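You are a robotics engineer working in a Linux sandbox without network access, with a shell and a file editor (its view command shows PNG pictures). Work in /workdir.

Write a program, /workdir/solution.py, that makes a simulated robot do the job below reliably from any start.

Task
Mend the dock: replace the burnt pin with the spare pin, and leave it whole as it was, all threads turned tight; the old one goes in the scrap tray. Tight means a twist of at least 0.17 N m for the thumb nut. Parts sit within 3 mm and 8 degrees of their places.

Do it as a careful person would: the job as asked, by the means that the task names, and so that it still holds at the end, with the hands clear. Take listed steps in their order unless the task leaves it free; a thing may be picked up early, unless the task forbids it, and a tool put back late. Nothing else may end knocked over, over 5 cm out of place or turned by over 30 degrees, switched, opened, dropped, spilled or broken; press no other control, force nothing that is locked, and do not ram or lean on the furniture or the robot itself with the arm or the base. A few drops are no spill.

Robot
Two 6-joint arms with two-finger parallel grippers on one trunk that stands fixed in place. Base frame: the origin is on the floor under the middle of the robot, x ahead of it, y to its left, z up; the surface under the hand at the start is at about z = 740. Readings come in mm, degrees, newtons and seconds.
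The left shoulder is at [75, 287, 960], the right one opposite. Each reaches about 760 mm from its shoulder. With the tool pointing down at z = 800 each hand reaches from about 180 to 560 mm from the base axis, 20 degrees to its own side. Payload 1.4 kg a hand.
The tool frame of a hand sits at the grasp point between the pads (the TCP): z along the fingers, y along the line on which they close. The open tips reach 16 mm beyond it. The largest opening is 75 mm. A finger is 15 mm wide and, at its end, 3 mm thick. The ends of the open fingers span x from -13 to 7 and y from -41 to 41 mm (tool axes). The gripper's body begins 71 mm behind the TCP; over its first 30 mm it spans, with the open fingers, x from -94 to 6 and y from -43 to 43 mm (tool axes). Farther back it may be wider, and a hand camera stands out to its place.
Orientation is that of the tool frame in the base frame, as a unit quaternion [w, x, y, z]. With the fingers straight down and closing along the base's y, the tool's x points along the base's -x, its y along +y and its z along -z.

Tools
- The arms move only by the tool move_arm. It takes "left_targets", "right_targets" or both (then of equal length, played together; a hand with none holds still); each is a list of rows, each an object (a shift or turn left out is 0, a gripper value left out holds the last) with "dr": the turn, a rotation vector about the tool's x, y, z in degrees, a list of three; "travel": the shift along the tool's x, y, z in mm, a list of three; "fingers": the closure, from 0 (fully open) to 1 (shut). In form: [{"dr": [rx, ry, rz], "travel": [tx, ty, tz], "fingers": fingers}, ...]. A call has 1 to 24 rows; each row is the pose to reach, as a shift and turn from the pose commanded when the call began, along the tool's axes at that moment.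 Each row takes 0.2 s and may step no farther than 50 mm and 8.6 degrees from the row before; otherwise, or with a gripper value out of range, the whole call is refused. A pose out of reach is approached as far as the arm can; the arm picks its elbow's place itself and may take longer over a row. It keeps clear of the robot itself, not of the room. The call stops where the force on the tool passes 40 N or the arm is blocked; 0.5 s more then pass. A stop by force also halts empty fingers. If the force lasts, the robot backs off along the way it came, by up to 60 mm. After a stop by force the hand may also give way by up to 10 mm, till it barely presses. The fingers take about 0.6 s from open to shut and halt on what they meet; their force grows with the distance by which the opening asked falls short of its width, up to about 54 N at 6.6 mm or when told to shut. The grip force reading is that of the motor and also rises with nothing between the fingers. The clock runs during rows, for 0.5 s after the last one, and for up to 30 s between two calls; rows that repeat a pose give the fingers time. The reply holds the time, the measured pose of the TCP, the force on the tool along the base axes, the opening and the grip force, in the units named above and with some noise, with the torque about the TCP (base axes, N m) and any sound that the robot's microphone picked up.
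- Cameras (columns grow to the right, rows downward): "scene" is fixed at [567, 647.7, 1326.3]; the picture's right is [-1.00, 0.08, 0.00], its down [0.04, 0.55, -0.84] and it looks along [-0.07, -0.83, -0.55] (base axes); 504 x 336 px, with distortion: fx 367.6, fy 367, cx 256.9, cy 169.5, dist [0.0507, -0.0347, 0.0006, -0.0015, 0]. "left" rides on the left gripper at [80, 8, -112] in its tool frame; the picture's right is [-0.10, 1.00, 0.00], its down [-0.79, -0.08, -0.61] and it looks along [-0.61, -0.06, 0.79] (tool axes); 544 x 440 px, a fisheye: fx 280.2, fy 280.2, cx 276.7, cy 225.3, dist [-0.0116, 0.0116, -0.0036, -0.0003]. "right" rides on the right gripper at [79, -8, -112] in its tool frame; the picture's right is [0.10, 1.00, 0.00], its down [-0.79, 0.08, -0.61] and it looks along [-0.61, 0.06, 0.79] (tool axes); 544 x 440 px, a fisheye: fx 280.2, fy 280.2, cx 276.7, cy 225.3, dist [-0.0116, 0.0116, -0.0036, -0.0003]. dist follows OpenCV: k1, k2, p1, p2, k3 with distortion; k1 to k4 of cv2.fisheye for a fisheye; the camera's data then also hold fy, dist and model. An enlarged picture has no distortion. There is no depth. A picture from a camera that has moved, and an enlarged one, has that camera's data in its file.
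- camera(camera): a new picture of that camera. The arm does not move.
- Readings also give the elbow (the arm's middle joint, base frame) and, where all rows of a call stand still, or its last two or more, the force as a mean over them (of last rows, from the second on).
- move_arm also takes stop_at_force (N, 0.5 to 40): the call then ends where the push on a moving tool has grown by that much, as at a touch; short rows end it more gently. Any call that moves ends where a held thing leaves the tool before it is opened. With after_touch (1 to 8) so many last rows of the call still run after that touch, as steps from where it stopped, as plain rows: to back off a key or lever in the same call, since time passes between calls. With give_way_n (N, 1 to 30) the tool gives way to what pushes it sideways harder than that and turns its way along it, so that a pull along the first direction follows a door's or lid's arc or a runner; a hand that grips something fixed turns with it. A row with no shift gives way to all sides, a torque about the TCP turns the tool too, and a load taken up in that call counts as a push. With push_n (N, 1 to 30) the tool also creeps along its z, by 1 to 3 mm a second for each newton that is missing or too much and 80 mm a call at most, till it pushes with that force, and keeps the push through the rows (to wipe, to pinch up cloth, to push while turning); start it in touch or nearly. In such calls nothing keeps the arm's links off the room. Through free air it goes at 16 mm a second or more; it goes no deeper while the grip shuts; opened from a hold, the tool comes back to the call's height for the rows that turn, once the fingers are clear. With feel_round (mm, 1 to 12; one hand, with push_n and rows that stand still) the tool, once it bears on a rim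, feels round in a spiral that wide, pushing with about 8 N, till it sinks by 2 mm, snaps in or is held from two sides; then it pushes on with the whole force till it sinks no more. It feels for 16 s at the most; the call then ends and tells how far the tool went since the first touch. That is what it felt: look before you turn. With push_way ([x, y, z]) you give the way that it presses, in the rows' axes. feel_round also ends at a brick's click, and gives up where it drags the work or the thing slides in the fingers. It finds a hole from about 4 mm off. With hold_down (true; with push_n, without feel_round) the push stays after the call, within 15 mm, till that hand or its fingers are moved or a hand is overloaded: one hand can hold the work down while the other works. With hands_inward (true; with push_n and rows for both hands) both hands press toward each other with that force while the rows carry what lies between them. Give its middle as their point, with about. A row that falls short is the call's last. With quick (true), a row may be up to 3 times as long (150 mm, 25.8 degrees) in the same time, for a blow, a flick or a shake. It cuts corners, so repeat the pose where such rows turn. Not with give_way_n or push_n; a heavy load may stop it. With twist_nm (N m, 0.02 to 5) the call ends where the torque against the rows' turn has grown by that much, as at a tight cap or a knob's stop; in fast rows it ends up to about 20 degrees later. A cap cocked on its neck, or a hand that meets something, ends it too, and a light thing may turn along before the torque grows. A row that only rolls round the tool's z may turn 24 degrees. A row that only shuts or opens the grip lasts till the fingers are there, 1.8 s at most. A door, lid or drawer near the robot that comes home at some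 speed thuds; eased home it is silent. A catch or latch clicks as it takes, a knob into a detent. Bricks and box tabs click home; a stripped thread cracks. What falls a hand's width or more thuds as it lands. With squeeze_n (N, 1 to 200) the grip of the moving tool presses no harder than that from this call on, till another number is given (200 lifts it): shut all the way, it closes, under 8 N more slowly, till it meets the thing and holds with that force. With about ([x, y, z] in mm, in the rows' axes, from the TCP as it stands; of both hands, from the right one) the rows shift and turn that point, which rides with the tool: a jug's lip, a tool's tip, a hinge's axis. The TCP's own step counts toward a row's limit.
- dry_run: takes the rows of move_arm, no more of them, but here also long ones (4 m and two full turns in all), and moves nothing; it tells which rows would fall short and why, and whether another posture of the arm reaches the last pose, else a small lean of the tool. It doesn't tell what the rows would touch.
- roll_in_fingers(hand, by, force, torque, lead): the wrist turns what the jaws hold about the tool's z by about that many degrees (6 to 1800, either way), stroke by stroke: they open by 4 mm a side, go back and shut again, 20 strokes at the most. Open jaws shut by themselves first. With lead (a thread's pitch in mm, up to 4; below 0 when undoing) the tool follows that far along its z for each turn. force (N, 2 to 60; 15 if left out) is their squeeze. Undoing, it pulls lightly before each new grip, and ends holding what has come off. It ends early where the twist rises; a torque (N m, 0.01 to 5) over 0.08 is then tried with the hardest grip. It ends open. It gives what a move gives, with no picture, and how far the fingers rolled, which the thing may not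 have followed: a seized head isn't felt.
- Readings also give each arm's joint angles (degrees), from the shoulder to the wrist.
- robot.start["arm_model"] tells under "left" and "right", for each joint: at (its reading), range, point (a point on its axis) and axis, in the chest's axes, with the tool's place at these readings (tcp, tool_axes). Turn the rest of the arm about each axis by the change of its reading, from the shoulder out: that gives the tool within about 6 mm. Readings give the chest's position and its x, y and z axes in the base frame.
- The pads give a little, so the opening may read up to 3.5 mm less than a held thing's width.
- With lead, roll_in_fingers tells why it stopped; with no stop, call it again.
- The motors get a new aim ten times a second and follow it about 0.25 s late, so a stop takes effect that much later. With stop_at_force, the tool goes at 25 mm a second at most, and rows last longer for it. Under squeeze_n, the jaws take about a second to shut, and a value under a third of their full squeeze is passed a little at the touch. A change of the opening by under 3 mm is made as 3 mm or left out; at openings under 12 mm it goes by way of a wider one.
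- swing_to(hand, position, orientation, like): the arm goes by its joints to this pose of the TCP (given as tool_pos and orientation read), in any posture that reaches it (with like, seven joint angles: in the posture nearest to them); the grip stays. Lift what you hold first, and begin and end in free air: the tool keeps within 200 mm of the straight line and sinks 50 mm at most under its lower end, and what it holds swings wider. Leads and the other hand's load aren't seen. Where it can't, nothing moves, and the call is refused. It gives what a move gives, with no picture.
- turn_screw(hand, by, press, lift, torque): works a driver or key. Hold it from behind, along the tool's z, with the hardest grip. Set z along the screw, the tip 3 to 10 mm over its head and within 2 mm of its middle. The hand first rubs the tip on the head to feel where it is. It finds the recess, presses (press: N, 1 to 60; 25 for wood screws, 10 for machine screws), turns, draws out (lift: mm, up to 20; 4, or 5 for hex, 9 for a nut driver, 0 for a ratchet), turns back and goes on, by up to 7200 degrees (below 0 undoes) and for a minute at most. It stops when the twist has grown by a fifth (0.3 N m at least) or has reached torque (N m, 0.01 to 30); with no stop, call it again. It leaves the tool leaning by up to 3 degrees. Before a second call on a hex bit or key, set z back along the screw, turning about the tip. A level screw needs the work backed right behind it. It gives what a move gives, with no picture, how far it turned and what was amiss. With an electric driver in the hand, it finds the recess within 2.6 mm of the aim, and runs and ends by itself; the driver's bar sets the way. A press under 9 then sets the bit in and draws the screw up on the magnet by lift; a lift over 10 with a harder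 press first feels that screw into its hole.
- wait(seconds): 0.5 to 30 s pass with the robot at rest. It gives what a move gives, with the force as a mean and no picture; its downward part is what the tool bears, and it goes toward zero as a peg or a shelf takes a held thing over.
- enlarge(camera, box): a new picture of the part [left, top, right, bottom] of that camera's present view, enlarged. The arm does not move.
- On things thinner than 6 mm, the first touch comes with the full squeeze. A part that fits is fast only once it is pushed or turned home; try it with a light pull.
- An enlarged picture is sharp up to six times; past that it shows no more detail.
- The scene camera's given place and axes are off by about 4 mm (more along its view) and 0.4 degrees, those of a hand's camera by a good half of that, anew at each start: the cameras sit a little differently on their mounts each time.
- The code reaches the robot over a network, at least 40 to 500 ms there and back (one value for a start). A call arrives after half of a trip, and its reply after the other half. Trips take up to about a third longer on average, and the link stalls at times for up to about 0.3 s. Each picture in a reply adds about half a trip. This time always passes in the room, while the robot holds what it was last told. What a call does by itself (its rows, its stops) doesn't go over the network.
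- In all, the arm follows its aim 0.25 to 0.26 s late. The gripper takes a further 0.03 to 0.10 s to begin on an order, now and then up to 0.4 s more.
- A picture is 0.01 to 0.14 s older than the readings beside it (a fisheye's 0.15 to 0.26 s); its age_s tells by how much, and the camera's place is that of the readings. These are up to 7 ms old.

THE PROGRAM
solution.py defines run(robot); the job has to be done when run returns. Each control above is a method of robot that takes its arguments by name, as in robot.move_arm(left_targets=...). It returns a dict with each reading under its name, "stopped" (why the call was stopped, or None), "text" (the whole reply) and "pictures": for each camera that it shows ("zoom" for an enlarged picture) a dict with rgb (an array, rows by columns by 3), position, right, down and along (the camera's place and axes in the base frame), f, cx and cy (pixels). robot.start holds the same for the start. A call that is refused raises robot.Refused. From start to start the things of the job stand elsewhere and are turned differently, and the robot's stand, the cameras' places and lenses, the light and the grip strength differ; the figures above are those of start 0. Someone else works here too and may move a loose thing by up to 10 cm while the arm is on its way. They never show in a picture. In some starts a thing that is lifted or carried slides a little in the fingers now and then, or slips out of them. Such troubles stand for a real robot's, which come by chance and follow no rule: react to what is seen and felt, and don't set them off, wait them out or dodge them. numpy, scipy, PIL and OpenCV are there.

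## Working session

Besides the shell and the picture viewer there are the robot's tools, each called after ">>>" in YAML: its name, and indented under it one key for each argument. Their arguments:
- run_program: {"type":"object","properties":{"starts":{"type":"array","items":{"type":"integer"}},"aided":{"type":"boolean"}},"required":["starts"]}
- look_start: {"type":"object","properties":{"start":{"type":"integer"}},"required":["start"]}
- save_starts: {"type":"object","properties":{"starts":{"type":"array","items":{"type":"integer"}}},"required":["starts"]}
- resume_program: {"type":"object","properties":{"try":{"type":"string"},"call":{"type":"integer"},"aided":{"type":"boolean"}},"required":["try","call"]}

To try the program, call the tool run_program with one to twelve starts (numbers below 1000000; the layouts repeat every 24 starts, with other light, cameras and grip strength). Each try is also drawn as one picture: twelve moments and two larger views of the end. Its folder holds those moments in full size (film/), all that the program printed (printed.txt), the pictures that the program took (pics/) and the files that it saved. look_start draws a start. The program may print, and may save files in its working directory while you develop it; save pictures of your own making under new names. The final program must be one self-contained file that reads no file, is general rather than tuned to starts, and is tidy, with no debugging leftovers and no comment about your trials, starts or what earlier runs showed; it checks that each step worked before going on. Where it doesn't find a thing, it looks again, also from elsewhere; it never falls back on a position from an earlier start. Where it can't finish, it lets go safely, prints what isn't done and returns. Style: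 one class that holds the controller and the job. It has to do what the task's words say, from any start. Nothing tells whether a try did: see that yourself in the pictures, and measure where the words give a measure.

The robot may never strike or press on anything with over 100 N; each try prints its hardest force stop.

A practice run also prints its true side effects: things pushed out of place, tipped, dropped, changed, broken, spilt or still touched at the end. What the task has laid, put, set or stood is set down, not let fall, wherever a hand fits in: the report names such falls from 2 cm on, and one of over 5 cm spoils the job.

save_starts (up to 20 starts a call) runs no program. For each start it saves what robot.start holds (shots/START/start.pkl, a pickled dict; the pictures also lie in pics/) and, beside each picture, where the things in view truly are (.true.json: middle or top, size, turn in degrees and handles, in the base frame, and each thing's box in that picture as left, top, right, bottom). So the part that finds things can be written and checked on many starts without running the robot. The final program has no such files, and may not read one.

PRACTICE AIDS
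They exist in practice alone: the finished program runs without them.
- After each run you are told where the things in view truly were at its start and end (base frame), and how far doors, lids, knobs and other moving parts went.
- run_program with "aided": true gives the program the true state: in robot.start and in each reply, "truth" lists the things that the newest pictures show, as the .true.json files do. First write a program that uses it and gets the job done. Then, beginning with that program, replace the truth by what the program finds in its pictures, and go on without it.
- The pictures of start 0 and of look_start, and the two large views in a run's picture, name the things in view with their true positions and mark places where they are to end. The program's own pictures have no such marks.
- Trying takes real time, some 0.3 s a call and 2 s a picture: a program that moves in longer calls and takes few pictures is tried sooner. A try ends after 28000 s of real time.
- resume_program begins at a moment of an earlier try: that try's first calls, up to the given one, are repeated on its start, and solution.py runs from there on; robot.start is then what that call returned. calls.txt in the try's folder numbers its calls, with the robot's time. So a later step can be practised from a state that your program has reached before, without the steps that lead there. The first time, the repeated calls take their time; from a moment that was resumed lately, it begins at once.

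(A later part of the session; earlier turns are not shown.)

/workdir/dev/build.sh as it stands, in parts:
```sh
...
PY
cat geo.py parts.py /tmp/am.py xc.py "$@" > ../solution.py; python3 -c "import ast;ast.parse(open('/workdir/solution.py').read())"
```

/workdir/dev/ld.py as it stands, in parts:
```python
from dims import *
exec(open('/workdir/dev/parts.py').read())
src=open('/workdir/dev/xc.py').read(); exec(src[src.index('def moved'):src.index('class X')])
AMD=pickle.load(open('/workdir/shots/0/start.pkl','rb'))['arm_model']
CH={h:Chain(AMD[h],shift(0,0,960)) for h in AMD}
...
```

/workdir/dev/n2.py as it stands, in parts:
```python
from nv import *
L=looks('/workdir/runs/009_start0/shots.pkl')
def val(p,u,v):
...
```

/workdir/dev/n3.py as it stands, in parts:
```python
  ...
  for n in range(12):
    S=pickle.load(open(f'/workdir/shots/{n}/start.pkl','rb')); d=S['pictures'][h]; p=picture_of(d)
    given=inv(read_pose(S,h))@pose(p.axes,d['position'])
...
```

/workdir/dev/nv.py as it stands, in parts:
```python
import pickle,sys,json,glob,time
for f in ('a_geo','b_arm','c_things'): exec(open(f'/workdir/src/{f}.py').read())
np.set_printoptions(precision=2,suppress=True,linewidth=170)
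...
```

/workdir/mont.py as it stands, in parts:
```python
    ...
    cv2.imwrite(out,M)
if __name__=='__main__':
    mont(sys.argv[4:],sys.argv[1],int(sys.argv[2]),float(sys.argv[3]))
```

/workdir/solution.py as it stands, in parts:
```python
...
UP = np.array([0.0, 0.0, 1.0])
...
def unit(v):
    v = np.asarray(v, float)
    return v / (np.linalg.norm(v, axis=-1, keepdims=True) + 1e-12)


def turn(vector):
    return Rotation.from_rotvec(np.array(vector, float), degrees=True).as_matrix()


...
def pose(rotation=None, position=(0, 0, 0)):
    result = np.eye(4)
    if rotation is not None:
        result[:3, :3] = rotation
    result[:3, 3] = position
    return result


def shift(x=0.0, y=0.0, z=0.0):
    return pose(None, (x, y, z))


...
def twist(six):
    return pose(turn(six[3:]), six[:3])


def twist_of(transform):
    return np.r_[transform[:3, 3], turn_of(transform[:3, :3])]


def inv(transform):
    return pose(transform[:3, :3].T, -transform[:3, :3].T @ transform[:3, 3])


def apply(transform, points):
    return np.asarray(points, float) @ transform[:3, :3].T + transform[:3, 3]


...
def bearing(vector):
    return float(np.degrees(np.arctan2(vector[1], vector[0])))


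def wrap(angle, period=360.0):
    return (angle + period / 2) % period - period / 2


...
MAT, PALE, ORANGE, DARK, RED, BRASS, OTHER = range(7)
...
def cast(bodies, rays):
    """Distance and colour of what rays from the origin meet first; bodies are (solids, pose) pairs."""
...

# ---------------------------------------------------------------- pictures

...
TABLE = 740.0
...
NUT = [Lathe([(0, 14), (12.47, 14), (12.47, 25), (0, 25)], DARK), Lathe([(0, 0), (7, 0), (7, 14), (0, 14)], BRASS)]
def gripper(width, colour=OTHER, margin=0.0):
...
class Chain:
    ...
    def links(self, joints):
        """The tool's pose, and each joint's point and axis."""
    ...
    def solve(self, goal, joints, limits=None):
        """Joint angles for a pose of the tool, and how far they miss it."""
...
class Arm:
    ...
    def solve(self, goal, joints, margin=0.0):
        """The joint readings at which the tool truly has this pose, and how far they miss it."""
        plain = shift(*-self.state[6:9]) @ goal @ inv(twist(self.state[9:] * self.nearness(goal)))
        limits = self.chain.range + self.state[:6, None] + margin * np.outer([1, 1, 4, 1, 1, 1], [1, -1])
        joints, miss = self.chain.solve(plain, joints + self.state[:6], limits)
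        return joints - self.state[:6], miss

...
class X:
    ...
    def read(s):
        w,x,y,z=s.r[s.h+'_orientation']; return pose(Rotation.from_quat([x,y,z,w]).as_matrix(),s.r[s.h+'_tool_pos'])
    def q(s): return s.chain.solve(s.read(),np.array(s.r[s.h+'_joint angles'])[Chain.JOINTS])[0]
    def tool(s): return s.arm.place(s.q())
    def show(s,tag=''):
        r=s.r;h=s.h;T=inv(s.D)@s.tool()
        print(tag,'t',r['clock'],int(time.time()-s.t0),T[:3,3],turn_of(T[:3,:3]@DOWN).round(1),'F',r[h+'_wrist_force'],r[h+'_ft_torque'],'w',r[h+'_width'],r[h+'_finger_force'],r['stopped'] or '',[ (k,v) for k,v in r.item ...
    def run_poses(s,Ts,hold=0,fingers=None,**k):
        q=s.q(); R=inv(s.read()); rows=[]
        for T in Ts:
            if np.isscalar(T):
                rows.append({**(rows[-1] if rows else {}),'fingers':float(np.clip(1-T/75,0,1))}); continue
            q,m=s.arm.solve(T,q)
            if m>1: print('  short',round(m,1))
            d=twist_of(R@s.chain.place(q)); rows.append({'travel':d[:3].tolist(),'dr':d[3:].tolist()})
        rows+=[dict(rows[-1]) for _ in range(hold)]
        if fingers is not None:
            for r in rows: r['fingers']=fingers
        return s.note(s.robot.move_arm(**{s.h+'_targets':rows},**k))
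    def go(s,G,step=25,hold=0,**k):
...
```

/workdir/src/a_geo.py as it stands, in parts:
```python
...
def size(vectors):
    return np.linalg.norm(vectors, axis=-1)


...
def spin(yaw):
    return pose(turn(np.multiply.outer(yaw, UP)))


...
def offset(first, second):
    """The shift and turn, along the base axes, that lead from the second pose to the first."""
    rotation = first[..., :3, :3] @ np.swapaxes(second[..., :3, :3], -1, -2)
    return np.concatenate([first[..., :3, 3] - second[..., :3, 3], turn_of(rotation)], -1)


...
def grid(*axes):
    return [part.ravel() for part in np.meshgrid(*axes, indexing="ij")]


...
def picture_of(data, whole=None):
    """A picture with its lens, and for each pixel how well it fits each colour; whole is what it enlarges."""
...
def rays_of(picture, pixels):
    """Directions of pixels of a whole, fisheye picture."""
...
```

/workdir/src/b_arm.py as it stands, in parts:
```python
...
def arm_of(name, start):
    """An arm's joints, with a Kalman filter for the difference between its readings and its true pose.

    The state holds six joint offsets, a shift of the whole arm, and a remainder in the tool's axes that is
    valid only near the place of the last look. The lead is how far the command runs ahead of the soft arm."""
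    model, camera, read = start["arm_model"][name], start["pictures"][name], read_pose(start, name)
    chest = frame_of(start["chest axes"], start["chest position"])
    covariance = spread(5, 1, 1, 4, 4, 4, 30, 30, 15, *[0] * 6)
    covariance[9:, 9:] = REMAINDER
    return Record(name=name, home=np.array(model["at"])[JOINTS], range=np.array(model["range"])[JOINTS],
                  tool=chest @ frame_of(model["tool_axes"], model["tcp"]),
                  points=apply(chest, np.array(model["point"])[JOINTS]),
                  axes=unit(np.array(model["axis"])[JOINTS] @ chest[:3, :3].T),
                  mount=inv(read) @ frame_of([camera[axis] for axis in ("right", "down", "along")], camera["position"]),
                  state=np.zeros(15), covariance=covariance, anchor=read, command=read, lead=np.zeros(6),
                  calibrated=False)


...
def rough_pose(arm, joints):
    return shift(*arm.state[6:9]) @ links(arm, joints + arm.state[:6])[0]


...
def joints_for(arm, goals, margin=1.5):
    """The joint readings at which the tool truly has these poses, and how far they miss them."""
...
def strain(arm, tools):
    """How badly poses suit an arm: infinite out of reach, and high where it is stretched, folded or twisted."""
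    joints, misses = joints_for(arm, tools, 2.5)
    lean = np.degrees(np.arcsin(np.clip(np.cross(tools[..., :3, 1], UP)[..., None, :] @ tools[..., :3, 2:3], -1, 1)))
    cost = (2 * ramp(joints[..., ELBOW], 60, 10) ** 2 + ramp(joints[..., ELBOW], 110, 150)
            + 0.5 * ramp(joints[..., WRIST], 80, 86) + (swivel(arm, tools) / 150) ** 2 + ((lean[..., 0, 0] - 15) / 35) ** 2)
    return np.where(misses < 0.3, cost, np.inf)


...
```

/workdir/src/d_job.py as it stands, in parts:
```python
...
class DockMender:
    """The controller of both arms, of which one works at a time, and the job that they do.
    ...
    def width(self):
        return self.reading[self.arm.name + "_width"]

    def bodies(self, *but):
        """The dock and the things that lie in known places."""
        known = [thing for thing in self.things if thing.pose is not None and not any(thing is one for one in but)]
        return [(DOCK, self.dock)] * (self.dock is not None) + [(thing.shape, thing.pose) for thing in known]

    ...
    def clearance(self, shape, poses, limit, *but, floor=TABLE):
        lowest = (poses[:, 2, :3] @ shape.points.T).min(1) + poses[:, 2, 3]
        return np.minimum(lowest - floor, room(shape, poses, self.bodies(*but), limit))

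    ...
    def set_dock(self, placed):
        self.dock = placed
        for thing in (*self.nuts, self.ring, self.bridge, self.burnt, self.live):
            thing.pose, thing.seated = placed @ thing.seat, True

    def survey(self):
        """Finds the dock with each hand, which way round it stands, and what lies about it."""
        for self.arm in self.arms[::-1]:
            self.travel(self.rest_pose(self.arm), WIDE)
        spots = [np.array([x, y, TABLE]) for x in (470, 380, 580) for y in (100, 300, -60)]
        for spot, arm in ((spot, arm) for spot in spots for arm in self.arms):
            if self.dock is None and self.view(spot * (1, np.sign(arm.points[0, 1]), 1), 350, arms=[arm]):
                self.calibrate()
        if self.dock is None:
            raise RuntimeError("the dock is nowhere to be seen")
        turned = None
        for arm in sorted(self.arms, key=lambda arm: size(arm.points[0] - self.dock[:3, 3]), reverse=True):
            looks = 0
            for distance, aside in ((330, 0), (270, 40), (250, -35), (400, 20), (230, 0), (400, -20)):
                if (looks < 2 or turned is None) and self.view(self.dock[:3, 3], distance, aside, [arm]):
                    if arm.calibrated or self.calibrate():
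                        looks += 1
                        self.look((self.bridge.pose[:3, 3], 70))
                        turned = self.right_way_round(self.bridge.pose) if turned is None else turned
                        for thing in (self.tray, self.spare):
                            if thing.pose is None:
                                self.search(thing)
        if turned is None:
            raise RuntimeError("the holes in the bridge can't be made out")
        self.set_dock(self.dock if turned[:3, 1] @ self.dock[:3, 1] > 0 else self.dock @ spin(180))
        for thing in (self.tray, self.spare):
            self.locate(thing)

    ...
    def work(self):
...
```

```bash
cd /workdir; ls runs/012_start0/pics | head -5; cat > dev/dbg.py <<'E'


# ================================================================ development wrapper
import pickle, time, traceback, base64, zlib
np.set_printoptions(precision=1, suppress=True, linewidth=220)
RESUME = None
LOG = []


class Counting:
    def __init__(s, robot, n=0):
        s.robot, s.n, s.start, s.Refused, s.truth = robot, n, robot.start, robot.Refused, {}
        s.note(robot.start)

    def note(s, r):
        for t in r.get('truth') or []:
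            s.truth.setdefault(t['name'], [])
            s.truth[t['name']] = [u for u in r['truth'] if u['name'] == t['name']]

    def __getattr__(s, name):
        def call(**k):
            s.n += 1
            r = getattr(s.robot, name)(**k)
            s.note(r)
            if name == 'move_arm' and (r['stopped'] or 'out of reach' in r['text'] or 'ound' in r['text'] or 'hear' in r['text']):
                print('   !!', r['stopped'], '|', ' '.join(l for l in r['text'].split('\n') if not l.startswith(('left_', 'right_', 'chest', 'clock')))[:300])
            return r
        return call


_match = match
def match(pictures, shape, guess, covariance, others, riders=()):
    f = _match(pictures, shape, guess, covariance, others, riders)
    LOG.append((shape, f, guess))
    return f


def fs(f):
    return '%.2f/%d' % (f.share, f.count)


class Debug(DockMender):
    verbose = 1
    def say(s, *a):
        print('%4d %5.0f %4.0f %s' % (s.robot.n, s.reading['clock'], time.time() - s.t0, s.arm.name[0]), *a)

    def rel(s, p):
        return twist_of(inv(s.dock) @ p) if s.dock is not None else twist_of(p)

    def hl(s, t):
        return 'p%s h%.0f l%.0f' % (s.rel(t)[:3], bearing(t[:3, 1]) - 90, np.degrees(np.arcsin(np.cross(t[:3, 1], UP) @ t[:3, 2])))

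    def force(s):
        return 'F%s T%s w%.1f' % (np.array(s.reading[s.arm.name + '_wrist_force']), s.reading[s.arm.name + '_ft_torque'], s.width())

    def state(s):
        return dict(arms=[dict(vars(a)) for a in s.arms], arm=s.arms.index(s.arm) if False else [a is s.arm for a in s.arms].index(True), dock=s.dock, hold=s.hold,
                    held=[t is s.held for t in s.things], things=[{k: v for k, v in vars(t).items() if k not in ('shape', 'sites', 'rests', 'seat', 'entry', 'sink', 'width', 'opening')} for t in s.things],
                    clear=np.packbits(s.clear), n=s.robot.n, step=s.step)

    def restore(s, d):
        for a, v in zip(s.arms, d['arms']): vars(a).update(v)
        for t, v, h in zip(s.things, d['things'], d['held']):
            vars(t).update(v)
            if h: s.held = t
        s.arm, s.dock, s.hold, s.step = s.arms[d['arm']], d['dock'], d['hold'], d['step']
        s.clear = np.unpackbits(d['clear'])[:s.clear.size].reshape(s.clear.shape) > 0

    def snap(s, *a):
        super().snap(*a)
        s.shots.append(dict(s.state(), reading={k: v for k, v in s.reading.items() if k not in ('pictures', 'truth')}))

    def travel(s, goal, width=None):
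        s.say('travel', s.hl(goal), 'q', joints_for(s.arm, goal)[0].round().astype(int))
        super().travel(goal, width)

    def take_bearings(s, wary):
        before = s.tool(); r = super().take_bearings(wary); f = LOG[-1][1]
        d = offset(s.tool(), before)
        if s.verbose > 1 or not r or size(d[:3]) > 2.5 or f.share < .7:
            s.say('  dock', len(s.pictures), fs(f), 'ok' if r else 'REFUSED', d, '' if r else twist_of(inv(LOG[-1][2]) @ f.pose))
        return r

    def measure_load(s):
        before = s.hold; n = len(LOG); super().measure_load()
        s.say('  load', [fs(f) for _, f, _ in LOG[n:]], offset(s.hold, before), 'at', s.rel(s.tool() @ s.hold))

    def measure(s, thing, guess, *a, **k):
        r = super().measure(thing, guess, *a, **k)
        s.say('  measure', thing.name, fs(LOG[-1][1]), None if r is None else '%s by %s' % (s.rel(r), offset(r, guess)[:3]))
        return r

    def guesses(s, thing, *a):
        r = super().guesses(thing, *a)
        s.say('  guesses', thing.name, len(a[0]), [(round(float(c), 2), s.rel(p).round().astype(int).tolist()) for c, p in r[:2]])
        return r

    def calibrate(s):
        n = len(LOG); r = super().calibrate()
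        s.say('calibrate', r, [fs(f) for _, f, _ in LOG[n:]], 'mount', twist_of(s.arm.mount), 'state', s.arm.state[:9], 'dock', None if s.dock is None else twist_of(s.dock))
        return r

    def right_way_round(s, p):
        r = super().right_way_round(p); s.say('  way', None if r is None else s.rel(r)); return r

    def plan(s, thing, places):
        t = time.time(); m = super().plan(thing, places)
        s.say('plan', thing.name, m.arm.name, 'final' if m.final else 'DETOUR', 'cost %.1f' % m.cost, '' if s.held else 'from ' + s.hl(thing.pose @ m.grip), 'to', s.hl(m.goal @ m.grip), '%.1fs' % (time.time() - t))
        return m

    def steer(s, goal, gains):
        m = super().steer(goal, gains); s.trace.append(m)
        if s.verbose > 1: s.say('    steer', s.rel(goal)[:3], 'miss', m, 'lead', s.arm.lead, s.force())
        return m

    def lower(s, goal, *a):
        s.trace = []; r = super().lower(goal, *a)
        s.say('  lower', 'ok' if r else 'BLOCKED', len(s.trace), 'z', np.array([m[2] for m in s.trace]), 'miss', s.trace[-1], 'lead', s.arm.lead[:3], s.force())
        return r

    def press(s, goal, *a):
        s.trace = []; r = super().press(goal, *a)
        s.say('  press -> %.1f' % r, 'z', np.array([m[2] for m in s.trace]), 'miss', s.trace[-1], s.force())
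        return r

    def feel(s, *a):
        r = super().feel(*a); s.say('  FEEL', r, s.force()); return r

    def rise(s, h):
        z = s.tool()[2, 3]; r = super().rise(h)
        if s.held or not r: s.say('  rise %.0f -> %.0f' % (h, s.tool()[2, 3] - z), r, s.force())
        return r

    def strokes_for(s, nut):
        r = super().strokes_for(nut); s.say('strokes', r[0].name, r[1], r[2][[0, -1]]); return r

    def fingers(s, width, *a):
        if s.verbose > 1 and width: s.say('    before opening', s.hl(s.tool()), s.force())
        super().fingers(width, *a)
        if s.verbose > 1 and not width: s.say('    shut', s.hl(s.tool()), s.force())

    def steps(s):
        for i, (name, f, a) in enumerate(super().steps()):
            def g(*a, i=i, name=name, f=f):
                s.step = i
                pickle.dump(s.state(), open('state_%02d.pkl' % i, 'wb'))
                s.say('=====', i, name)
                try:
                    f(*a)
                finally:
                    pickle.dump(s.shots, open('looks.pkl', 'wb'))
            if s.step <= i <= s.last_step:
                yield name, g, a


def debug(robot, verbose=1, last_step=99):
    saved = pickle.loads(zlib.decompress(base64.b64decode(RESUME))) if RESUME else None
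    proxy = Counting(robot, saved['n'] if saved else 0)
    if saved: proxy.start = saved['start']
    m = Debug(proxy); m.t0, m.shots, m.step, m.trace, m.verbose, m.last_step = time.time(), [], 0, [], verbose, last_step
    if saved:
        m.restore(saved); m.reading = proxy.wait(seconds=0.5)
    else:
        pickle.dump({k: ({c: {a: b for a, b in p.items() if a != 'rgb'} for c, p in v.items()} if k == 'pictures' else v) for k, v in robot.start.items()}, open('start.pkl', 'wb'))
    return m


def run(robot):
    m = debug(robot, VERBOSE, LAST)
    m.work()
    m.say('END')
E
cat > dev/mk.py <<'E'
"""mk.py plain | mk.py debug [verbose] [last step] [run folder, step] [extra.py]"""
import sys,pickle,base64,zlib,ast,os
a=sys.argv[1:]
s=''.join(open(f'/workdir/src/{f}.py').read() for f in ('a_geo','b_arm','c_things','d_job'))
if a[0]=='debug':
    d=open('/workdir/dev/dbg.py').read()+f'\nVERBOSE, LAST = {a[1] if a[1:] else 1}, {a[2] if a[2:] else 99}\n'
    if a[3:] and a[3]!='-':
        st=pickle.load(open(f'/workdir/runs/{a[3]}/state_{int(a[4]):02d}.pkl','rb'))
        f=f'/workdir/runs/{a[3]}/start.pkl'
        if not os.path.exists(f): f=sorted(x for x in (f'/workdir/runs/{r}/start.pkl' for r in os.listdir('/workdir/runs') if r.split('_')[1]==a[3].split('_')[1]) if os.path.exists(x))[-1]
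        st['start']=pickle.load(open(f,'rb'))
        d=d.replace('RESUME = None','RESUME = '+repr(base64.b64encode(zlib.compress(pickle.dumps(st)))))
        print('resume at call',st['n'])
    s+=d
    if a[5:]: s+=open('/workdir/dev/'+a[5]).read()
ast.parse(s); open(os.environ.get('OUT','/workdir/solution.py'),'w').write(s); print(len(s.split('\n')),'lines')
E
cat > dev/mock.py <<'E'
"""Kinematic stand-in for the robot: no physics, only enough to exercise the program."""
import sys,os,pickle,subprocess
os.environ['OUT']=f'/tmp/sol_{os.getpid()}.py'; os.environ['OMP_NUM_THREADS']='1'; os.environ['OPENBLAS_NUM_THREADS']='1'
subprocess.run(['python3','/workdir/dev/mk.py','debug',os.environ.get('V','1')],stdout=subprocess.DEVNULL)
exec(compile(open(os.environ['OUT']).read(),os.environ['OUT'],'exec'))
os.makedirs('/tmp/mock',exist_ok=True); os.chdir('/tmp/mock')
RGB=np.array([(80,112,97),(185,190,185),(170,105,45),(40,42,42),(150,38,35),(135,115,50),(48,80,140),(45,47,47)],float)
class Mock:
    class Refused(Exception): pass
    def __init__(s,dock,spare,seed=0,mirror=1,yaw=0):
        s.rng=np.random.default_rng(seed); S=pickle.load(open('/workdir/shots/0/start.pkl','rb')); s.S=S; s.clock=0.
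        s.arms={h:arm_of(h,S) for h in ('right','left')}
        for a in s.arms.values():
            a.state[:9]=s.rng.normal(0,[.5,.5,.5,3,3,3,8,8,3]); a.q=a.home*1.; a.w=75.; a.held=None; a.mount=a.mount@twist(s.rng.normal(0,[2,2,2,.2,.2,.2])); a.read=a.command
        s.w=DockMender(Record(start=S)); s.w.set_dock(shift(*dock,TABLE)@spin(yaw)); s.w.spare.pose=shift(*spare,TABLE); s.w.tray.pose=shift(dock[0]+60,dock[1]+300*mirror,TABLE)
        for n in s.w.nuts: n.h=0.
        s.start={**S,**s.reply()}; s.hook=lambda s,a:None; s.worst=99
    def true(s,a): return rough_pose(a,a.q)
    def reply(s,text=''):
        r=dict(clock=s.clock,stopped=None,text=text)
        for h,a in s.arms.items():
            q=np.zeros(7); q[JOINTS]=a.q
            r.update({h+'_tool_pos':a.read[:3,3].round(1).tolist(),h+'_orientation':np.roll(Rotation.from_matrix(a.read[:3,:3]).as_quat(),1).round(3).tolist(),h+'_joint angles':q.tolist(),h+'_width':a.w,h+'_wrist_force':[0,0,0.],h+'_ft_torque':[0,0,getattr(a,'tq',0.)]})
        return r
    def wait(s,seconds): s.clock+=seconds; return s.reply()
    def floor(s,t,P):
        L=inv(s.w.dock)@P; low=apply(P,t.shape.points)[:,2].min()
        if abs(L[0,3])<55 and abs(L[1,3])<100 and t.seat is not None:
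            seat=t.seat if t.shape is not NUT else shift(0,np.sign(L[1,3])*72,76)
            return TABLE+(seat[2,3] if size((L-seat)[:2,3])<1.3 else t.seat[2,3]+t.entry)-low
        return TABLE+(4 if size((P-s.w.tray.pose)[:2,3])<50 else 0)-low
    def move_arm(s,quick=False,squeeze_n=None,twist_nm=None,**k):
        (key,rows),=k.items(); a=s.arms[key.split('_')[0]]; assert 1<=len(rows)<=24; base=a.command; prev=base; s.clock+=.5; a.tq=0.
        for r in rows:
            c=base@twist(r['travel']+r['dr']); d=twist_of(inv(prev)@c); prev=c; s.clock+=.2
            if size(d[:3])>(150 if quick else 50) or size(d[3:])>(25.8 if quick else 8.6): raise s.Refused('step %s'%d)
        for r in rows:
            a.command=base@twist(r['travel']+r['dr']); old=s.true(a); goal=shift(z=-2)@a.command
            a.q,miss=solve(a,goal,a.q,a.range)
            if miss>1: a.read=a.command=links(a,a.q)[0]; return s.reply('out of reach %s'%a.q)
            t=a.held
            if t is not None and t.shape is NUT and t.h is not None:
                T=s.true(a); t.h+=wrap(bearing(T[:3,1])-bearing(old[:3,1]))/360
                if t.h<0 and twist_nm: t.h=0.; a.tq=twist_nm; a.read=a.command=links(a,a.q)[0]; return {**s.reply(),'stopped':'twist'}
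                t.h=float(np.clip(t.h,0,6)); t.pose=shift(*t.pose[:2,3],TABLE+70+t.h); up=(T@a.hold-t.pose)[2,3]
                if up>3 and t.h>=6: t.h=None
                elif up>3: a.q=solve(a,shift(z=3-up)@goal,a.q,a.range)[0]
            if t is not None and not(t.shape is NUT and t.h is not None):
                up=s.floor(t,s.true(a)@a.hold)
                if up>0: a.q=solve(a,shift(z=up)@goal,a.q,a.range)[0]
                t.pose=s.true(a)@a.hold
            a.read=links(a,a.q)[0]
            if 'fingers' in r:
                w=75*(1-r['fingers'])
                if t is not None and w>t.width:
                    a.held=None
                    if t.shape is NUT and abs((inv(s.w.dock)@t.pose)[2,3]-76)<1.5 and t.h is None: t.h=6.
                elif t is None and w<a.w:
                    for t in s.w.things[:-1]:
                        P=apply(inv(s.true(a))@t.pose,t.sites[:,:3,3])-PAD
                        if w<t.width<a.w and size(P).min()<9 and size(P).min()<9:
                            if t.round and not(t.shape is NUT and t.h is not None): t.pose=shift(*(-P[0,1]*s.true(a)[:3,1]))@t.pose
                            a.held=t; a.hold=inv(s.true(a))@t.pose; break
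                a.w=w if a.held is None else a.held.width-.4
            g=s.w.clearance(gripper(round(a.w)),s.true(a)[None],5,a.held)[0]
            if g<0: print('MOCK collision %.1f'%g,s.true(a)[:3,3])
            s.hook(s,a)
        return s.reply()
    def render(s,a,rays,shape):
        into=inv(s.true(a)@a.mount); bodies=[(gripper(round(a.w,1)),inv(a.mount))]+[(sh,into@p) for sh,p in s.w.bodies()]
        depth,col=cast(bodies,rays); rgb=RGB[col]; P=apply(inv(into@s.w.bridge.pose),rays*depth[:,None])
        for y in (0,-23,72,-72): rgb[(col==ORANGE)&(np.hypot(P[:,0],P[:,1]-y)<4)]=20
        return np.clip(cv2.GaussianBlur(rgb.reshape(*shape,3),(0,0),.7)+s.rng.normal(0,2,(*shape,3)),0,255).astype(np.uint8)
    def camera(s,camera):
        s.a=s.arms[camera]; d=dict(s.S['pictures'][camera]); s.p=picture_of(d); v,u=grid(np.arange(440.),np.arange(544.))
        d['rgb']=s.render(s.a,rays_of(s.p,np.c_[u,v]),(440,544)); return dict(pictures={camera:d})
    def enlarge(s,camera,box):
        c=rays_of(s.p,np.array([[(box[0]+box[2])/2,(box[1]+box[3])/2]]))[0]; R=turn(np.degrees(np.cross(UP,c)*np.arccos(c[2])/size(np.cross(UP,c)))); N=300
        f=280*N/max(box[2]-box[0],box[3]-box[1]); v,u=grid(np.arange(N*1.),np.arange(N*1.)); A=s.p.axes@R
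        return dict(pictures=dict(zoom=dict(rgb=s.render(s.a,unit(np.c_[(u-N/2)/f,(v-N/2)/f,1+0*u])@R.T,(N,N)),right=A[:,0],down=A[:,1],along=A[:,2],f=f,cx=N/2,cy=N/2)))
    def report(s):
        for t in s.w.things: print('  TRUE',t.name,twist_of(inv(s.w.dock)@t.pose),getattr(t,'h',''))
if __name__=='__main__':
    a=[float(x) for x in sys.argv[1:]]
    r=Mock(a[:2],a[2:4],0,*a[4:]); run(r); r.report()
E
cd dev; timeout 500 python3 mock.py 500 -150 400 -263 2>&1 | cut -c1-230 | head -70
```

```text
190_zoom.json
190_zoom.png
194_scene.json
194_scene.png
195_zoom.json
   0     0    0 r ===== 0 look at the dock
   0     0    0 l travel p[290.  409.9 990. ] h25 l10 q [-26  -3 105  69  90  -1]
   1     5    0 r travel p[ 289.8 -410.1  990. ] h-25 l10 q [-25  -3 105  69  90  -1]
   2     9    0 r travel p[ 403.7 -122.8  956. ] h26 l15 q [27 21 84 60 90  1]
   6    15    1 r   guesses bridge 4280 [(0.8, [500, -165, 798, -1, -3, 1]), (0.64, [503, -164, 794, 0, 1, 1])]
   6    15    2 r calibrate True ['0.93/195', '0.99/267', '0.99/267'] mount [  80.3  -11.  -110.6  -30.7  -28.1   80.8] state [-0.3  0.1  0.1  0.2 -1.8  0.2  2.7 -2.7 -2.3] dock [ 495.1 -160.7  740.     0.     0.     0.5]
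   6    15    2 r travel p[-207.5 -247.6  250. ] h-25 l10 q [-25  -4 105  69  92   0]
   7    20    2 l travel p[-79.5  75.6 175.2] h-47 l30 q [47 40 67 43 90  1]
  11    27    3 l   guesses bridge 3407 [(0.88, [477, -163, 793, -1, 1, 0]), (0.69, [476, -162, 794, 2, 0, 180])]
  11    27    3 l calibrate True ['0.99/202', '0.99/291', '0.99/291'] mount [  79.3    8.5 -113.5  -28.6  -31.5   91.7] state [ -0.5  -0.   -0.    0.8   3.2  -0.1   3.9 -16.5   3.4] dock [ 495.1 -160.7  740.     0.     0.     0.5]
  14    28    4 l   way None
  14    28    4 l   guesses scrap tray 913 [(0.37, [53, 270, -3, 2, -1, 107]), (0.19, [63, 281, -3, 0, -2, 9])]
  14    28    4 l   measure scrap tray 0.86/18 None
  14    28    4 l   guesses scrap tray 252 [(0.0, [-100, -111, 0, 0, 0, 0]), (0.0, [-100, -111, 0, 0, 0, 20])]
  14    28    4 l   guesses spare pin 913 [(0.46, [101, 249, 6, -127, 4, 127]), (0.44, [125, 257, 12, 117, 16, -121])]
  15    28    5 l   measure spare pin 0.15/19 None
  15    28    5 l   measure spare pin 0.30/35 None
  15    28    5 l   measure spare pin 0.29/30 None
  15    28    5 l   guesses spare pin 252 [(0.91, [-99, -116, -4, 2, 0, -5]), (0.74, [-103, -106, 9, 59, 74, -59])]
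  16    28    5 l   measure spare pin 0.98/124 [ -99.8 -114.1   -1.1    0.5    0.1   -4.8] by [-0.6  2.3  2.5]
  16    28    5 l travel p[-77.6   0.  125.7] h-6 l35 q [ 57  59  46  50 113  45]
  20    31    6 l   way None
  20    31    6 l   guesses scrap tray 3306 [(0.85, [62, 303, -2, 1, 0, 2]), (0.84, [64, 303, -2, 2, -2, 179])]
  21    31    6 l   measure scrap tray 0.98/166 [ 60.1 300.   -0.1  -0.   -0.    0. ] by [-1.4 -2.6  2.2]
  21    31    6 l travel p[-21.9  84.7 153.1] h-81 l30 q [ 39  52  51  53  67 -38]
  25    35    7 l   way None
  25    35    7 l travel p[-127.6   52.9  236.6] h-26 l25 q [54 41 51 65 98 26]
  29    39    9 l   way [ 0.   0.1 54.   0.   0.  -0. ]
  29    39    9 l travel p[-200.1  572.4  250. ] h25 l10 q [-29  -2 104  67  86  -4]
  30    44    9 r travel p[-59.9  -7.5 199.4] h18 l15 q [20 23 84 57 92  1]
  34    49   10 r travel p[-24.7 -19.1 147.5] h59 l15 q [ 17  33  82  54  82 -41]
  38    52   11 r ===== 1 take off thumb nut 1
  38    52   12 r strokes right 11 [-100.2  119.8]
  38    52   12 r travel p[  0.5 -69.2 133.4] h-100 l11 q [  8  40  73  70 102 108]
  45    59   13 r   lower ok 3 z [ 2. -0. -0.] miss [-0.   0.  -0.   0.1 -0.  -0. ] lead [-0.  0.  2.] F[0. 0. 0.] T[0, 0, 0.0] w38.0
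  89   133   15 r plan thumb nut right final cost 0.8 from p[ -3.6 -72.  108.5] h0 l15 to p[-107.7   59.9   32.5] h30 l15 1.0s
  89   133   15 r travel p[ -3.6 -72.  142.5] h0 l15 q [ 9 34 82 49 94  8]
  93   137   16 r   measure thumb nut 0.98/128 [ -0.1 -72.   76.   -0.    0.    0. ] by [-0.1  0.  -0. ]
  96   140   16 r   lower ok 3 z [0. 0. 0.] miss [0.  0.  0.  0.1 0.  0. ] lead [0. 0. 2.] F[0. 0. 0.] T[0, 0, 0.0] w42.0
  98   142   16 r   rise 30 -> 3 False F[0. 0. 0.] T[0, 0, 0.0] w24.0
  99   143   16 r   press -> 0.0 z [-0.] miss [ 0. -0. -0.  0. -0.  0.] F[0. 0. 0.] T[0, 0, 0.0] w24.0
 101   146   16 r strokes right 11 [-100.2  119.8]
 101   146   16 r travel p[  0.5 -69.2 139.3] h-100 l11 q [  8  40  72  71 102 108]
 108   152   17 r   lower ok 3 z [-0.1  0.   0. ] miss [-0.  -0.   0.   0.  -0.1 -0. ] lead [0. 0. 2.] F[0. 0. 0.] T[0, 0, 0.0] w38.0
 116   165   18 r plan thumb nut right final cost 0.8 from p[ -3.6 -72.  108.5] h1 l15 to p[-107.7   59.9   32.5] h30 l15 1.0s
 116   165   18 r travel p[ -3.6 -72.  142.5] h1 l15 q [ 9 34 82 49 94  8]
 120   168   20 r   measure thumb nut 0.98/127 [ -0. -72.  76.   0.  -0.  -0.] by [ 0.  0. -0.]
 123   171   20 r   lower ok 3 z [ 0.1 -0.  -0. ] miss [ 0.1 -0.  -0.  -0.   0.  -0. ] lead [ 0. -0.  2.] F[0. 0. 0.] T[0, 0, 0.0] w42.0
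 125   174   20 r   rise 30 -> 3 False F[0. 0. 0.] T[0, 0, 0.0] w24.0
 126   174   20 r   press -> 0.0 z [-0.] miss [ 0. -0. -0. -0.  0. -0.] F[0. 0. 0.] T[0, 0, 0.0] w24.0
 128   177   20 r strokes right 11 [-100.2  119.8]
 128   177   20 r travel p[  0.5 -69.2 139.3] h-100 l11 q [  8  40  72  71 102 108]
 135   183   21 r   lower ok 3 z [-0. -0. -0.] miss [-0.  -0.  -0.  -0.1 -0.   0. ] lead [-0.  0.  2.] F[0. 0. 0.] T[0, 0, 0.0] w38.0
 143   196   22 r plan thumb nut right final cost 0.8 from p[ -3.6 -72.  108.5] h0 l15 to p[-107.6   59.9   32.5] h30 l15 1.0s
 143   196   22 r travel p[ -3.6 -72.  142.5] h0 l15 q [ 9 34 82 49 94  8]
 147   200   23 r   measure thumb nut 0.98/126 [  0.  -72.   76.    0.   -0.1   0. ] by [ 0.1  0.  -0. ]
 150   203   24 r   lower ok 3 z [ 0.  0. -0.] miss [-0.   0.  -0.  -0.  -0.1  0. ] lead [-0.  0.  2.] F[0. 0. 0.] T[0, 0, 0.0] w42.0
 152   205   24 r   rise 30 -> 3 False F[0. 0. 0.] T[0, 0, 0.0] w24.0
 153   206   24 r   press -> 0.0 z [-0.] miss [ 0. -0. -0.  0. -0.  0.] F[0. 0. 0.] T[0, 0, 0.0] w24.0
 155   209   24 r strokes right 11 [-100.2  119.8]
 155   209   24 r travel p[  0.5 -69.1 139.3] h-100 l11 q [  8  40  72  71 102 108]
 162   215   25 r   lower ok 3 z [ 0.  -0.1 -0.1] miss [-0.  -0.  -0.1  0.1 -0.  -0. ] lead [-0. -0.  2.] F[0. 0. 0.] T[0, 0, 0.0] w38.0
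 170   228   26 r plan thumb nut right final cost 0.8 from p[ -3.6 -72.  108.5] h1 l15 to p[-107.6   59.9   32.5] h30 l15 1.0s
 170   228   26 r travel p[ -3.6 -72.  142.5] h1 l15 q [ 9 34 82 49 94  8]
 174   231   27 r   measure thumb nut 0.98/127 [ -0. -72.  76.  -0.  -0.   0.] by [-0. -0. -0.]
 177   234   27 r   lower ok 3 z [ 0.  -0.1  0. ] miss [ 0.1  0.   0.   0.   0.  -0.1] lead [0. 0. 2.] F[0. 0. 0.] T[0, 0, 0.0] w42.0
 179   237   28 r   rise 30 -> 3 False F[0. 0. 0.] T[0, 0, 0.0] w24.0
 180   237   28 r   press -> 0.0 z [-0.] miss [-0.  0. -0. -0.  0. -0.] F[0. 0. 0.] T[0, 0, 0.0] w24.0
 182   240   28 r strokes right 11 [-100.2  119.8]
 182   240   28 r travel p[  0.5 -69.2 139.3] h-100 l11 q [  8  40  72  71 102 108]
```

```bash
cd /workdir; sed -i 's/if up>3 and t.h>=6/if up>3 and t.h>=5.9/' dev/mock.py; python3 - <<'E'
s=open('/workdir/src/d_job.py').read()
s=s.replace('''        turned = None
        for arm in sorted(self.arms, key=lambda arm: size(arm.points[0] - self.dock[:3, 3]), reverse=True):
''','''        turned, arms = None, sorted(self.arms, key=lambda arm: -size(arm.points[0] - self.dock[:3, 3]))
        for arm in arms:
''')
s=s.replace('''if (looks < 2 or turned is None) and self.view''','''if (looks < 2 or turned is None and arm is arms[-1]) and self.view''')
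open('/workdir/src/d_job.py','w').write(s)
E
cd dev; timeout 500 python3 mock.py 500 -150 400 -263 2>&1 | grep -v "lower ok\|travel\|  load\|  rise.*True" | cut -c1-200 | tail -n +24 | head -90
```

```text
  90   135   13 r plan thumb nut right final cost 0.8  to p[-107.6   59.9   32.5] h30 l15 0.4s
  99   143   14 r   press -> -0.1 z [-0.  -2.9] miss [ 0.  -0.  -2.9 -0.   0.1 -0.1] F[0. 0. 0.] T[0, 0, 0.0] w24.0
 104   147   15 r   measure thumb nut 0.98/146 [-104.7   61.5    0.1   -0.1   -0.    30.1] by [-0.1 -0.2  0.2]
 104   147   15 r ===== 2 take off thumb nut 2
 104   147   16 r strokes right 11 [-83. 137.]
 155   228   19 r plan thumb nut right final cost 0.9 from p[ -3.4  71.1 108.5] h15 l15 to p[-108.5    0.7   32.5] h15 l15 0.9s
 159   232   20 r   measure thumb nut 0.98/139 [ 0.  72.1 75.9  0.   0.   0. ] by [ 0.   0.1 -0.1]
 164   237   20 r plan thumb nut right final cost 0.9  to p[-108.5    0.8   32.5] h15 l15 0.4s
 173   247   22 r   press -> 0.0 z [-0. -3.] miss [ 0.   0.  -3.   0.1 -0.  -0. ] F[0. 0. 0.] T[0, 0, 0.0] w24.0
 178   251   22 r   measure thumb nut 0.98/147 [-105.     1.6   -0.1    0.1    0.     0. ] by [ 0.1  0.  -0.1]
 178   251   22 r ===== 3 take off the ring
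 178   251   23 r plan ring right final cost 1.5 from p[ 21.8 -45.1  88.5] h30 l15 to p[-81.4 156.6  24.5] h30 l15 0.9s
 182   256   25 r   measure ring 0.99/370 [ 0.  0. 64. -0.  0. -0.] by [ 0.1  0.  -0. ]
 187   261   25 r plan ring right final cost 1.5  to p[-81.4 156.6  24.5] h30 l15 0.2s
 196   270   26 r   press -> 0.1 z [-0.  -3.1] miss [ 0.   0.  -3.1 -0.1  0.1  0. ] F[0. 0. 0.] T[0, 0, 0.0] w7.6
 201   274   27 r   measure ring 0.99/396 [-103.4  201.7    0.2    0.    -0.    -0.1] by [-0.1  0.   0.1]
 201   274   27 r ===== 4 take off the bridge
 201   274   28 r plan bridge right final cost 2.1 from p[ 0.  -2.3 72.6] h-270 l7 to p[-184.9   20.1   18.6] h-270 l7 0.8s
 205   277   29 r   measure bridge 0.99/267 [-0.   0.  54.  -0.  -0.1  0. ] by [-0.1  0.  -0. ]
 210   283   29 r plan bridge right final cost 1.8  to p[-184.9   20.    18.6] h-270 l7 0.2s
 219   293   30 r   press -> 0.4 z [-0.  -3.4] miss [-0.  -0.  -3.4 -0.  -0.   0. ] F[0. 0. 0.] T[0, 0, 0.0] w47.6
 224   297   30 r   measure bridge 0.99/266 [-184.8   22.3    0.4    0.2    0.1   -0. ] by [ 0.1 -0.1 -0. ]
 224   297   30 r ===== 5 put the burnt pin in the scrap tray
 224   297   31 r plan burnt pin right final cost 2.0 from p[ 0.  -7.8 57.6] h-270 l45 to p[ 54.6 294.5  39.5] h45 l45 0.9s
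 228   301   32 r   measure burnt pin 0.96/80 [-0.   0.  22.   0.1  0.1  0. ] by [-0.  0.  0.]
 233   307   32 r plan burnt pin right final cost 1.0  to p[ 54.6 294.5  39.4] h46 l45 0.1s
 236   312   33 r   dock 1 0.00/0 ok [0. 0. 0. 0. 0. 0.] 
 237   312   33 r   dock 2 0.00/0 ok [0. 0. 0. 0. 0. 0.] 
 237   312   33 r   measure scrap tray 0.99/209 [ 59.9 300.1   0.2  -0.    0.1   0.1] by [-0.3  0.1  0.3]
 242   316   33 r   press -> 0.4 z [-0.  -3.4] miss [ 0.1 -0.  -3.4 -0.  -0.1 -0. ] F[0. 0. 0.] T[0, 0, 0.0] w13.6
 246   320   33 r   dock 1 0.00/0 ok [0. 0. 0. 0. 0. 0.] 
 247   320   34 r   dock 2 0.00/0 ok [0. 0. 0. 0. 0. 0.] 
 247   320   34 r   measure burnt pin 0.98/162 [ 60.1 299.9   4.3  -0.1  -0.  -45. ] by [ 0.1 -0.2  0.1]
 247   320   34 r ===== 6 fit the spare pin
 247   320   34 r plan spare pin right final cost 0.4 from p[-102.  -114.9   35.6] h11 l7 to p[-0.  -2.3 58.6] h-270 l8 0.5s
 251   326   35 r   measure spare pin 0.98/167 [-100.  -113.    -0.     0.1    0.    -4.8] by [-0.2  1.1  1.1]
 256   332   35 r plan spare pin right final cost 0.3  to p[-0.1 -2.3 58.7] h-269 l7 0.0s
 271   344   36 r   press -> -0.1 z [ 0.  -0.  -0.4 -2.9] miss [-0.1 -0.  -2.9  0.1  0.  -0. ] F[0. 0. 0.] T[0, 0, 0.0] w13.6
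 276   348   37 r   measure spare pin 0.98/122 [-0.   0.1 21.9  0.1 -0.2 75. ] by [-0.1  0.2  0. ]
 276   348   37 r ===== 7 fit the bridge
 276   348   38 r plan bridge right final cost 0.9 from p[-184.8   20.    19.1] h-270 l7 to p[-0.  -2.3 72.7] h-270 l7 0.6s
 280   353   39 r   measure bridge 0.99/271 [-184.8   22.3    0.4    0.2    0.1   -0.1] by [0. 0. 0.]
 285   358   39 r plan bridge right final cost 0.3  to p[ 0.  -2.2 72.7] h-270 l7 0.0s
 303   372   40 r   press -> 0.0 z [-0.  -0.  -0.   0.1 -0.6 -3. ] miss [ 0.  -0.  -3.  -0.1 -0.   0.1] F[0. 0. 0.] T[0, 0, 0.0] w47.6
 308   376   41 r   measure bridge 0.99/263 [ 0.1  0.  54.1  0.1 -0.1 -0. ] by [ 0.1 -0.1  0.1]
 308   376   41 r ===== 8 fit the ring
 308   376   42 r plan ring right final cost 0.0 from p[-81.5 156.6  24.7] h30 l15 to p[ 21.9 -45.1  88.5] h30 l15 1.0s
 312   380   43 r   measure ring 0.99/388 [-103.4  201.7    0.2    0.1    0.    -0. ] by [-0.   0.1  0.1]
 317   385   43 r plan ring right final cost 0.0  to p[ 21.9 -45.1  88.5] h30 l15 0.0s
 333   397   45 r   press -> -0.1 z [-0.  -0.   0.1 -2.9] miss [-0.   0.  -2.9 -0.   0.   0. ] F[0. 0. 0.] T[0, 0, 0.0] w7.6
 338   401   46 r   measure ring 0.99/363 [ 0.   0.  63.9  0.   0.  -0. ] by [0. 0. 0.]
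 338   401   46 r ===== 9 put on and tighten thumb nut 1
 338   401   48 r plan thumb nut right final cost 0.0 from p[-107.8   59.8   32.6] h31 l15 to p[ -3.4 -72.9 108.5] h15 l15 1.1s
 342   405   49 r   measure thumb nut 0.98/153 [-104.6   61.6   -0.     0.    -0.    30.1] by [ 0.1  0.  -0.1]
 347   411   49 r plan thumb nut right final cost 0.0  to p[ -3.4 -72.9 108.5] h15 l15 0.0s
 360   420   51 r   press -> -0.1 z [-0.  -2.9] miss [-0.   0.  -2.9  0.1 -0.   0. ] F[0. 0. 0.] T[0, 0, 0.0] w24.0
 365   424   52 r   measure thumb nut 0.97/99 [ -0.2 -72.   75.9   0.1   0.1  15. ] by [-0.2  0.1  0. ]
 365   424   52 r strokes right 11 [-100.2  119.8]
 408   491   54 r ===== 10 put on and tighten thumb nut 2
 408   491   55 r plan thumb nut right final cost 0.2 from p[-108.4    0.7   32.4] h16 l15 to p[ -3.1  70.2 108.5] h30 l15 1.0s
 412   496   56 r   measure thumb nut 0.98/153 [-105.     1.6   -0.1    0.    -0.     0. ] by [ 0.  -0.1  0. ]
 417   501   56 r plan thumb nut right final cost 0.0  to p[ -3.1  70.2 108.6] h31 l15 0.1s
 430   512   59 r   press -> -0.1 z [ 0.  -2.9] miss [-0.   0.  -2.9  0.1  0.1 -0. ] F[0. 0. 0.] T[0, 0, 0.0] w24.0
 435   516   60 r   measure thumb nut 0.98/134 [-0.2 71.9 75.9 -0.1 -0.1 15. ] by [-0.2 -0.   0. ]
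 435   516   60 r strokes right 11 [-83. 137.]
 479   588   62 r END
  TRUE thumb nut [ -0.2 -71.9  70.5   0.    0.    0. ] 0.5002233612827083
  TRUE thumb nut [-0.1 71.9 70.5  0.   0.   0. ] 0.5009637994773979
  TRUE ring [ 0.  0. 64. -0.  0. -0.] 
  TRUE bridge [ 0.1  0.  54.1  0.1 -0.1 -0. ] 
  TRUE burnt pin [ 60.1 299.9   4.   -0.3   0.1 -45. ] 
  TRUE blue pin [  0. -23.  22.   0.   0.   0.] 
  TRUE spare pin [ 0.   0.  22.  -0.  -0.1 79.8] 
  TRUE scrap tray [ 60. 300.   0.   0.   0.   0.] 
```

```bash
cd /workdir; python3 dev/mk.py debug 2
```

```text
1634 lines
```

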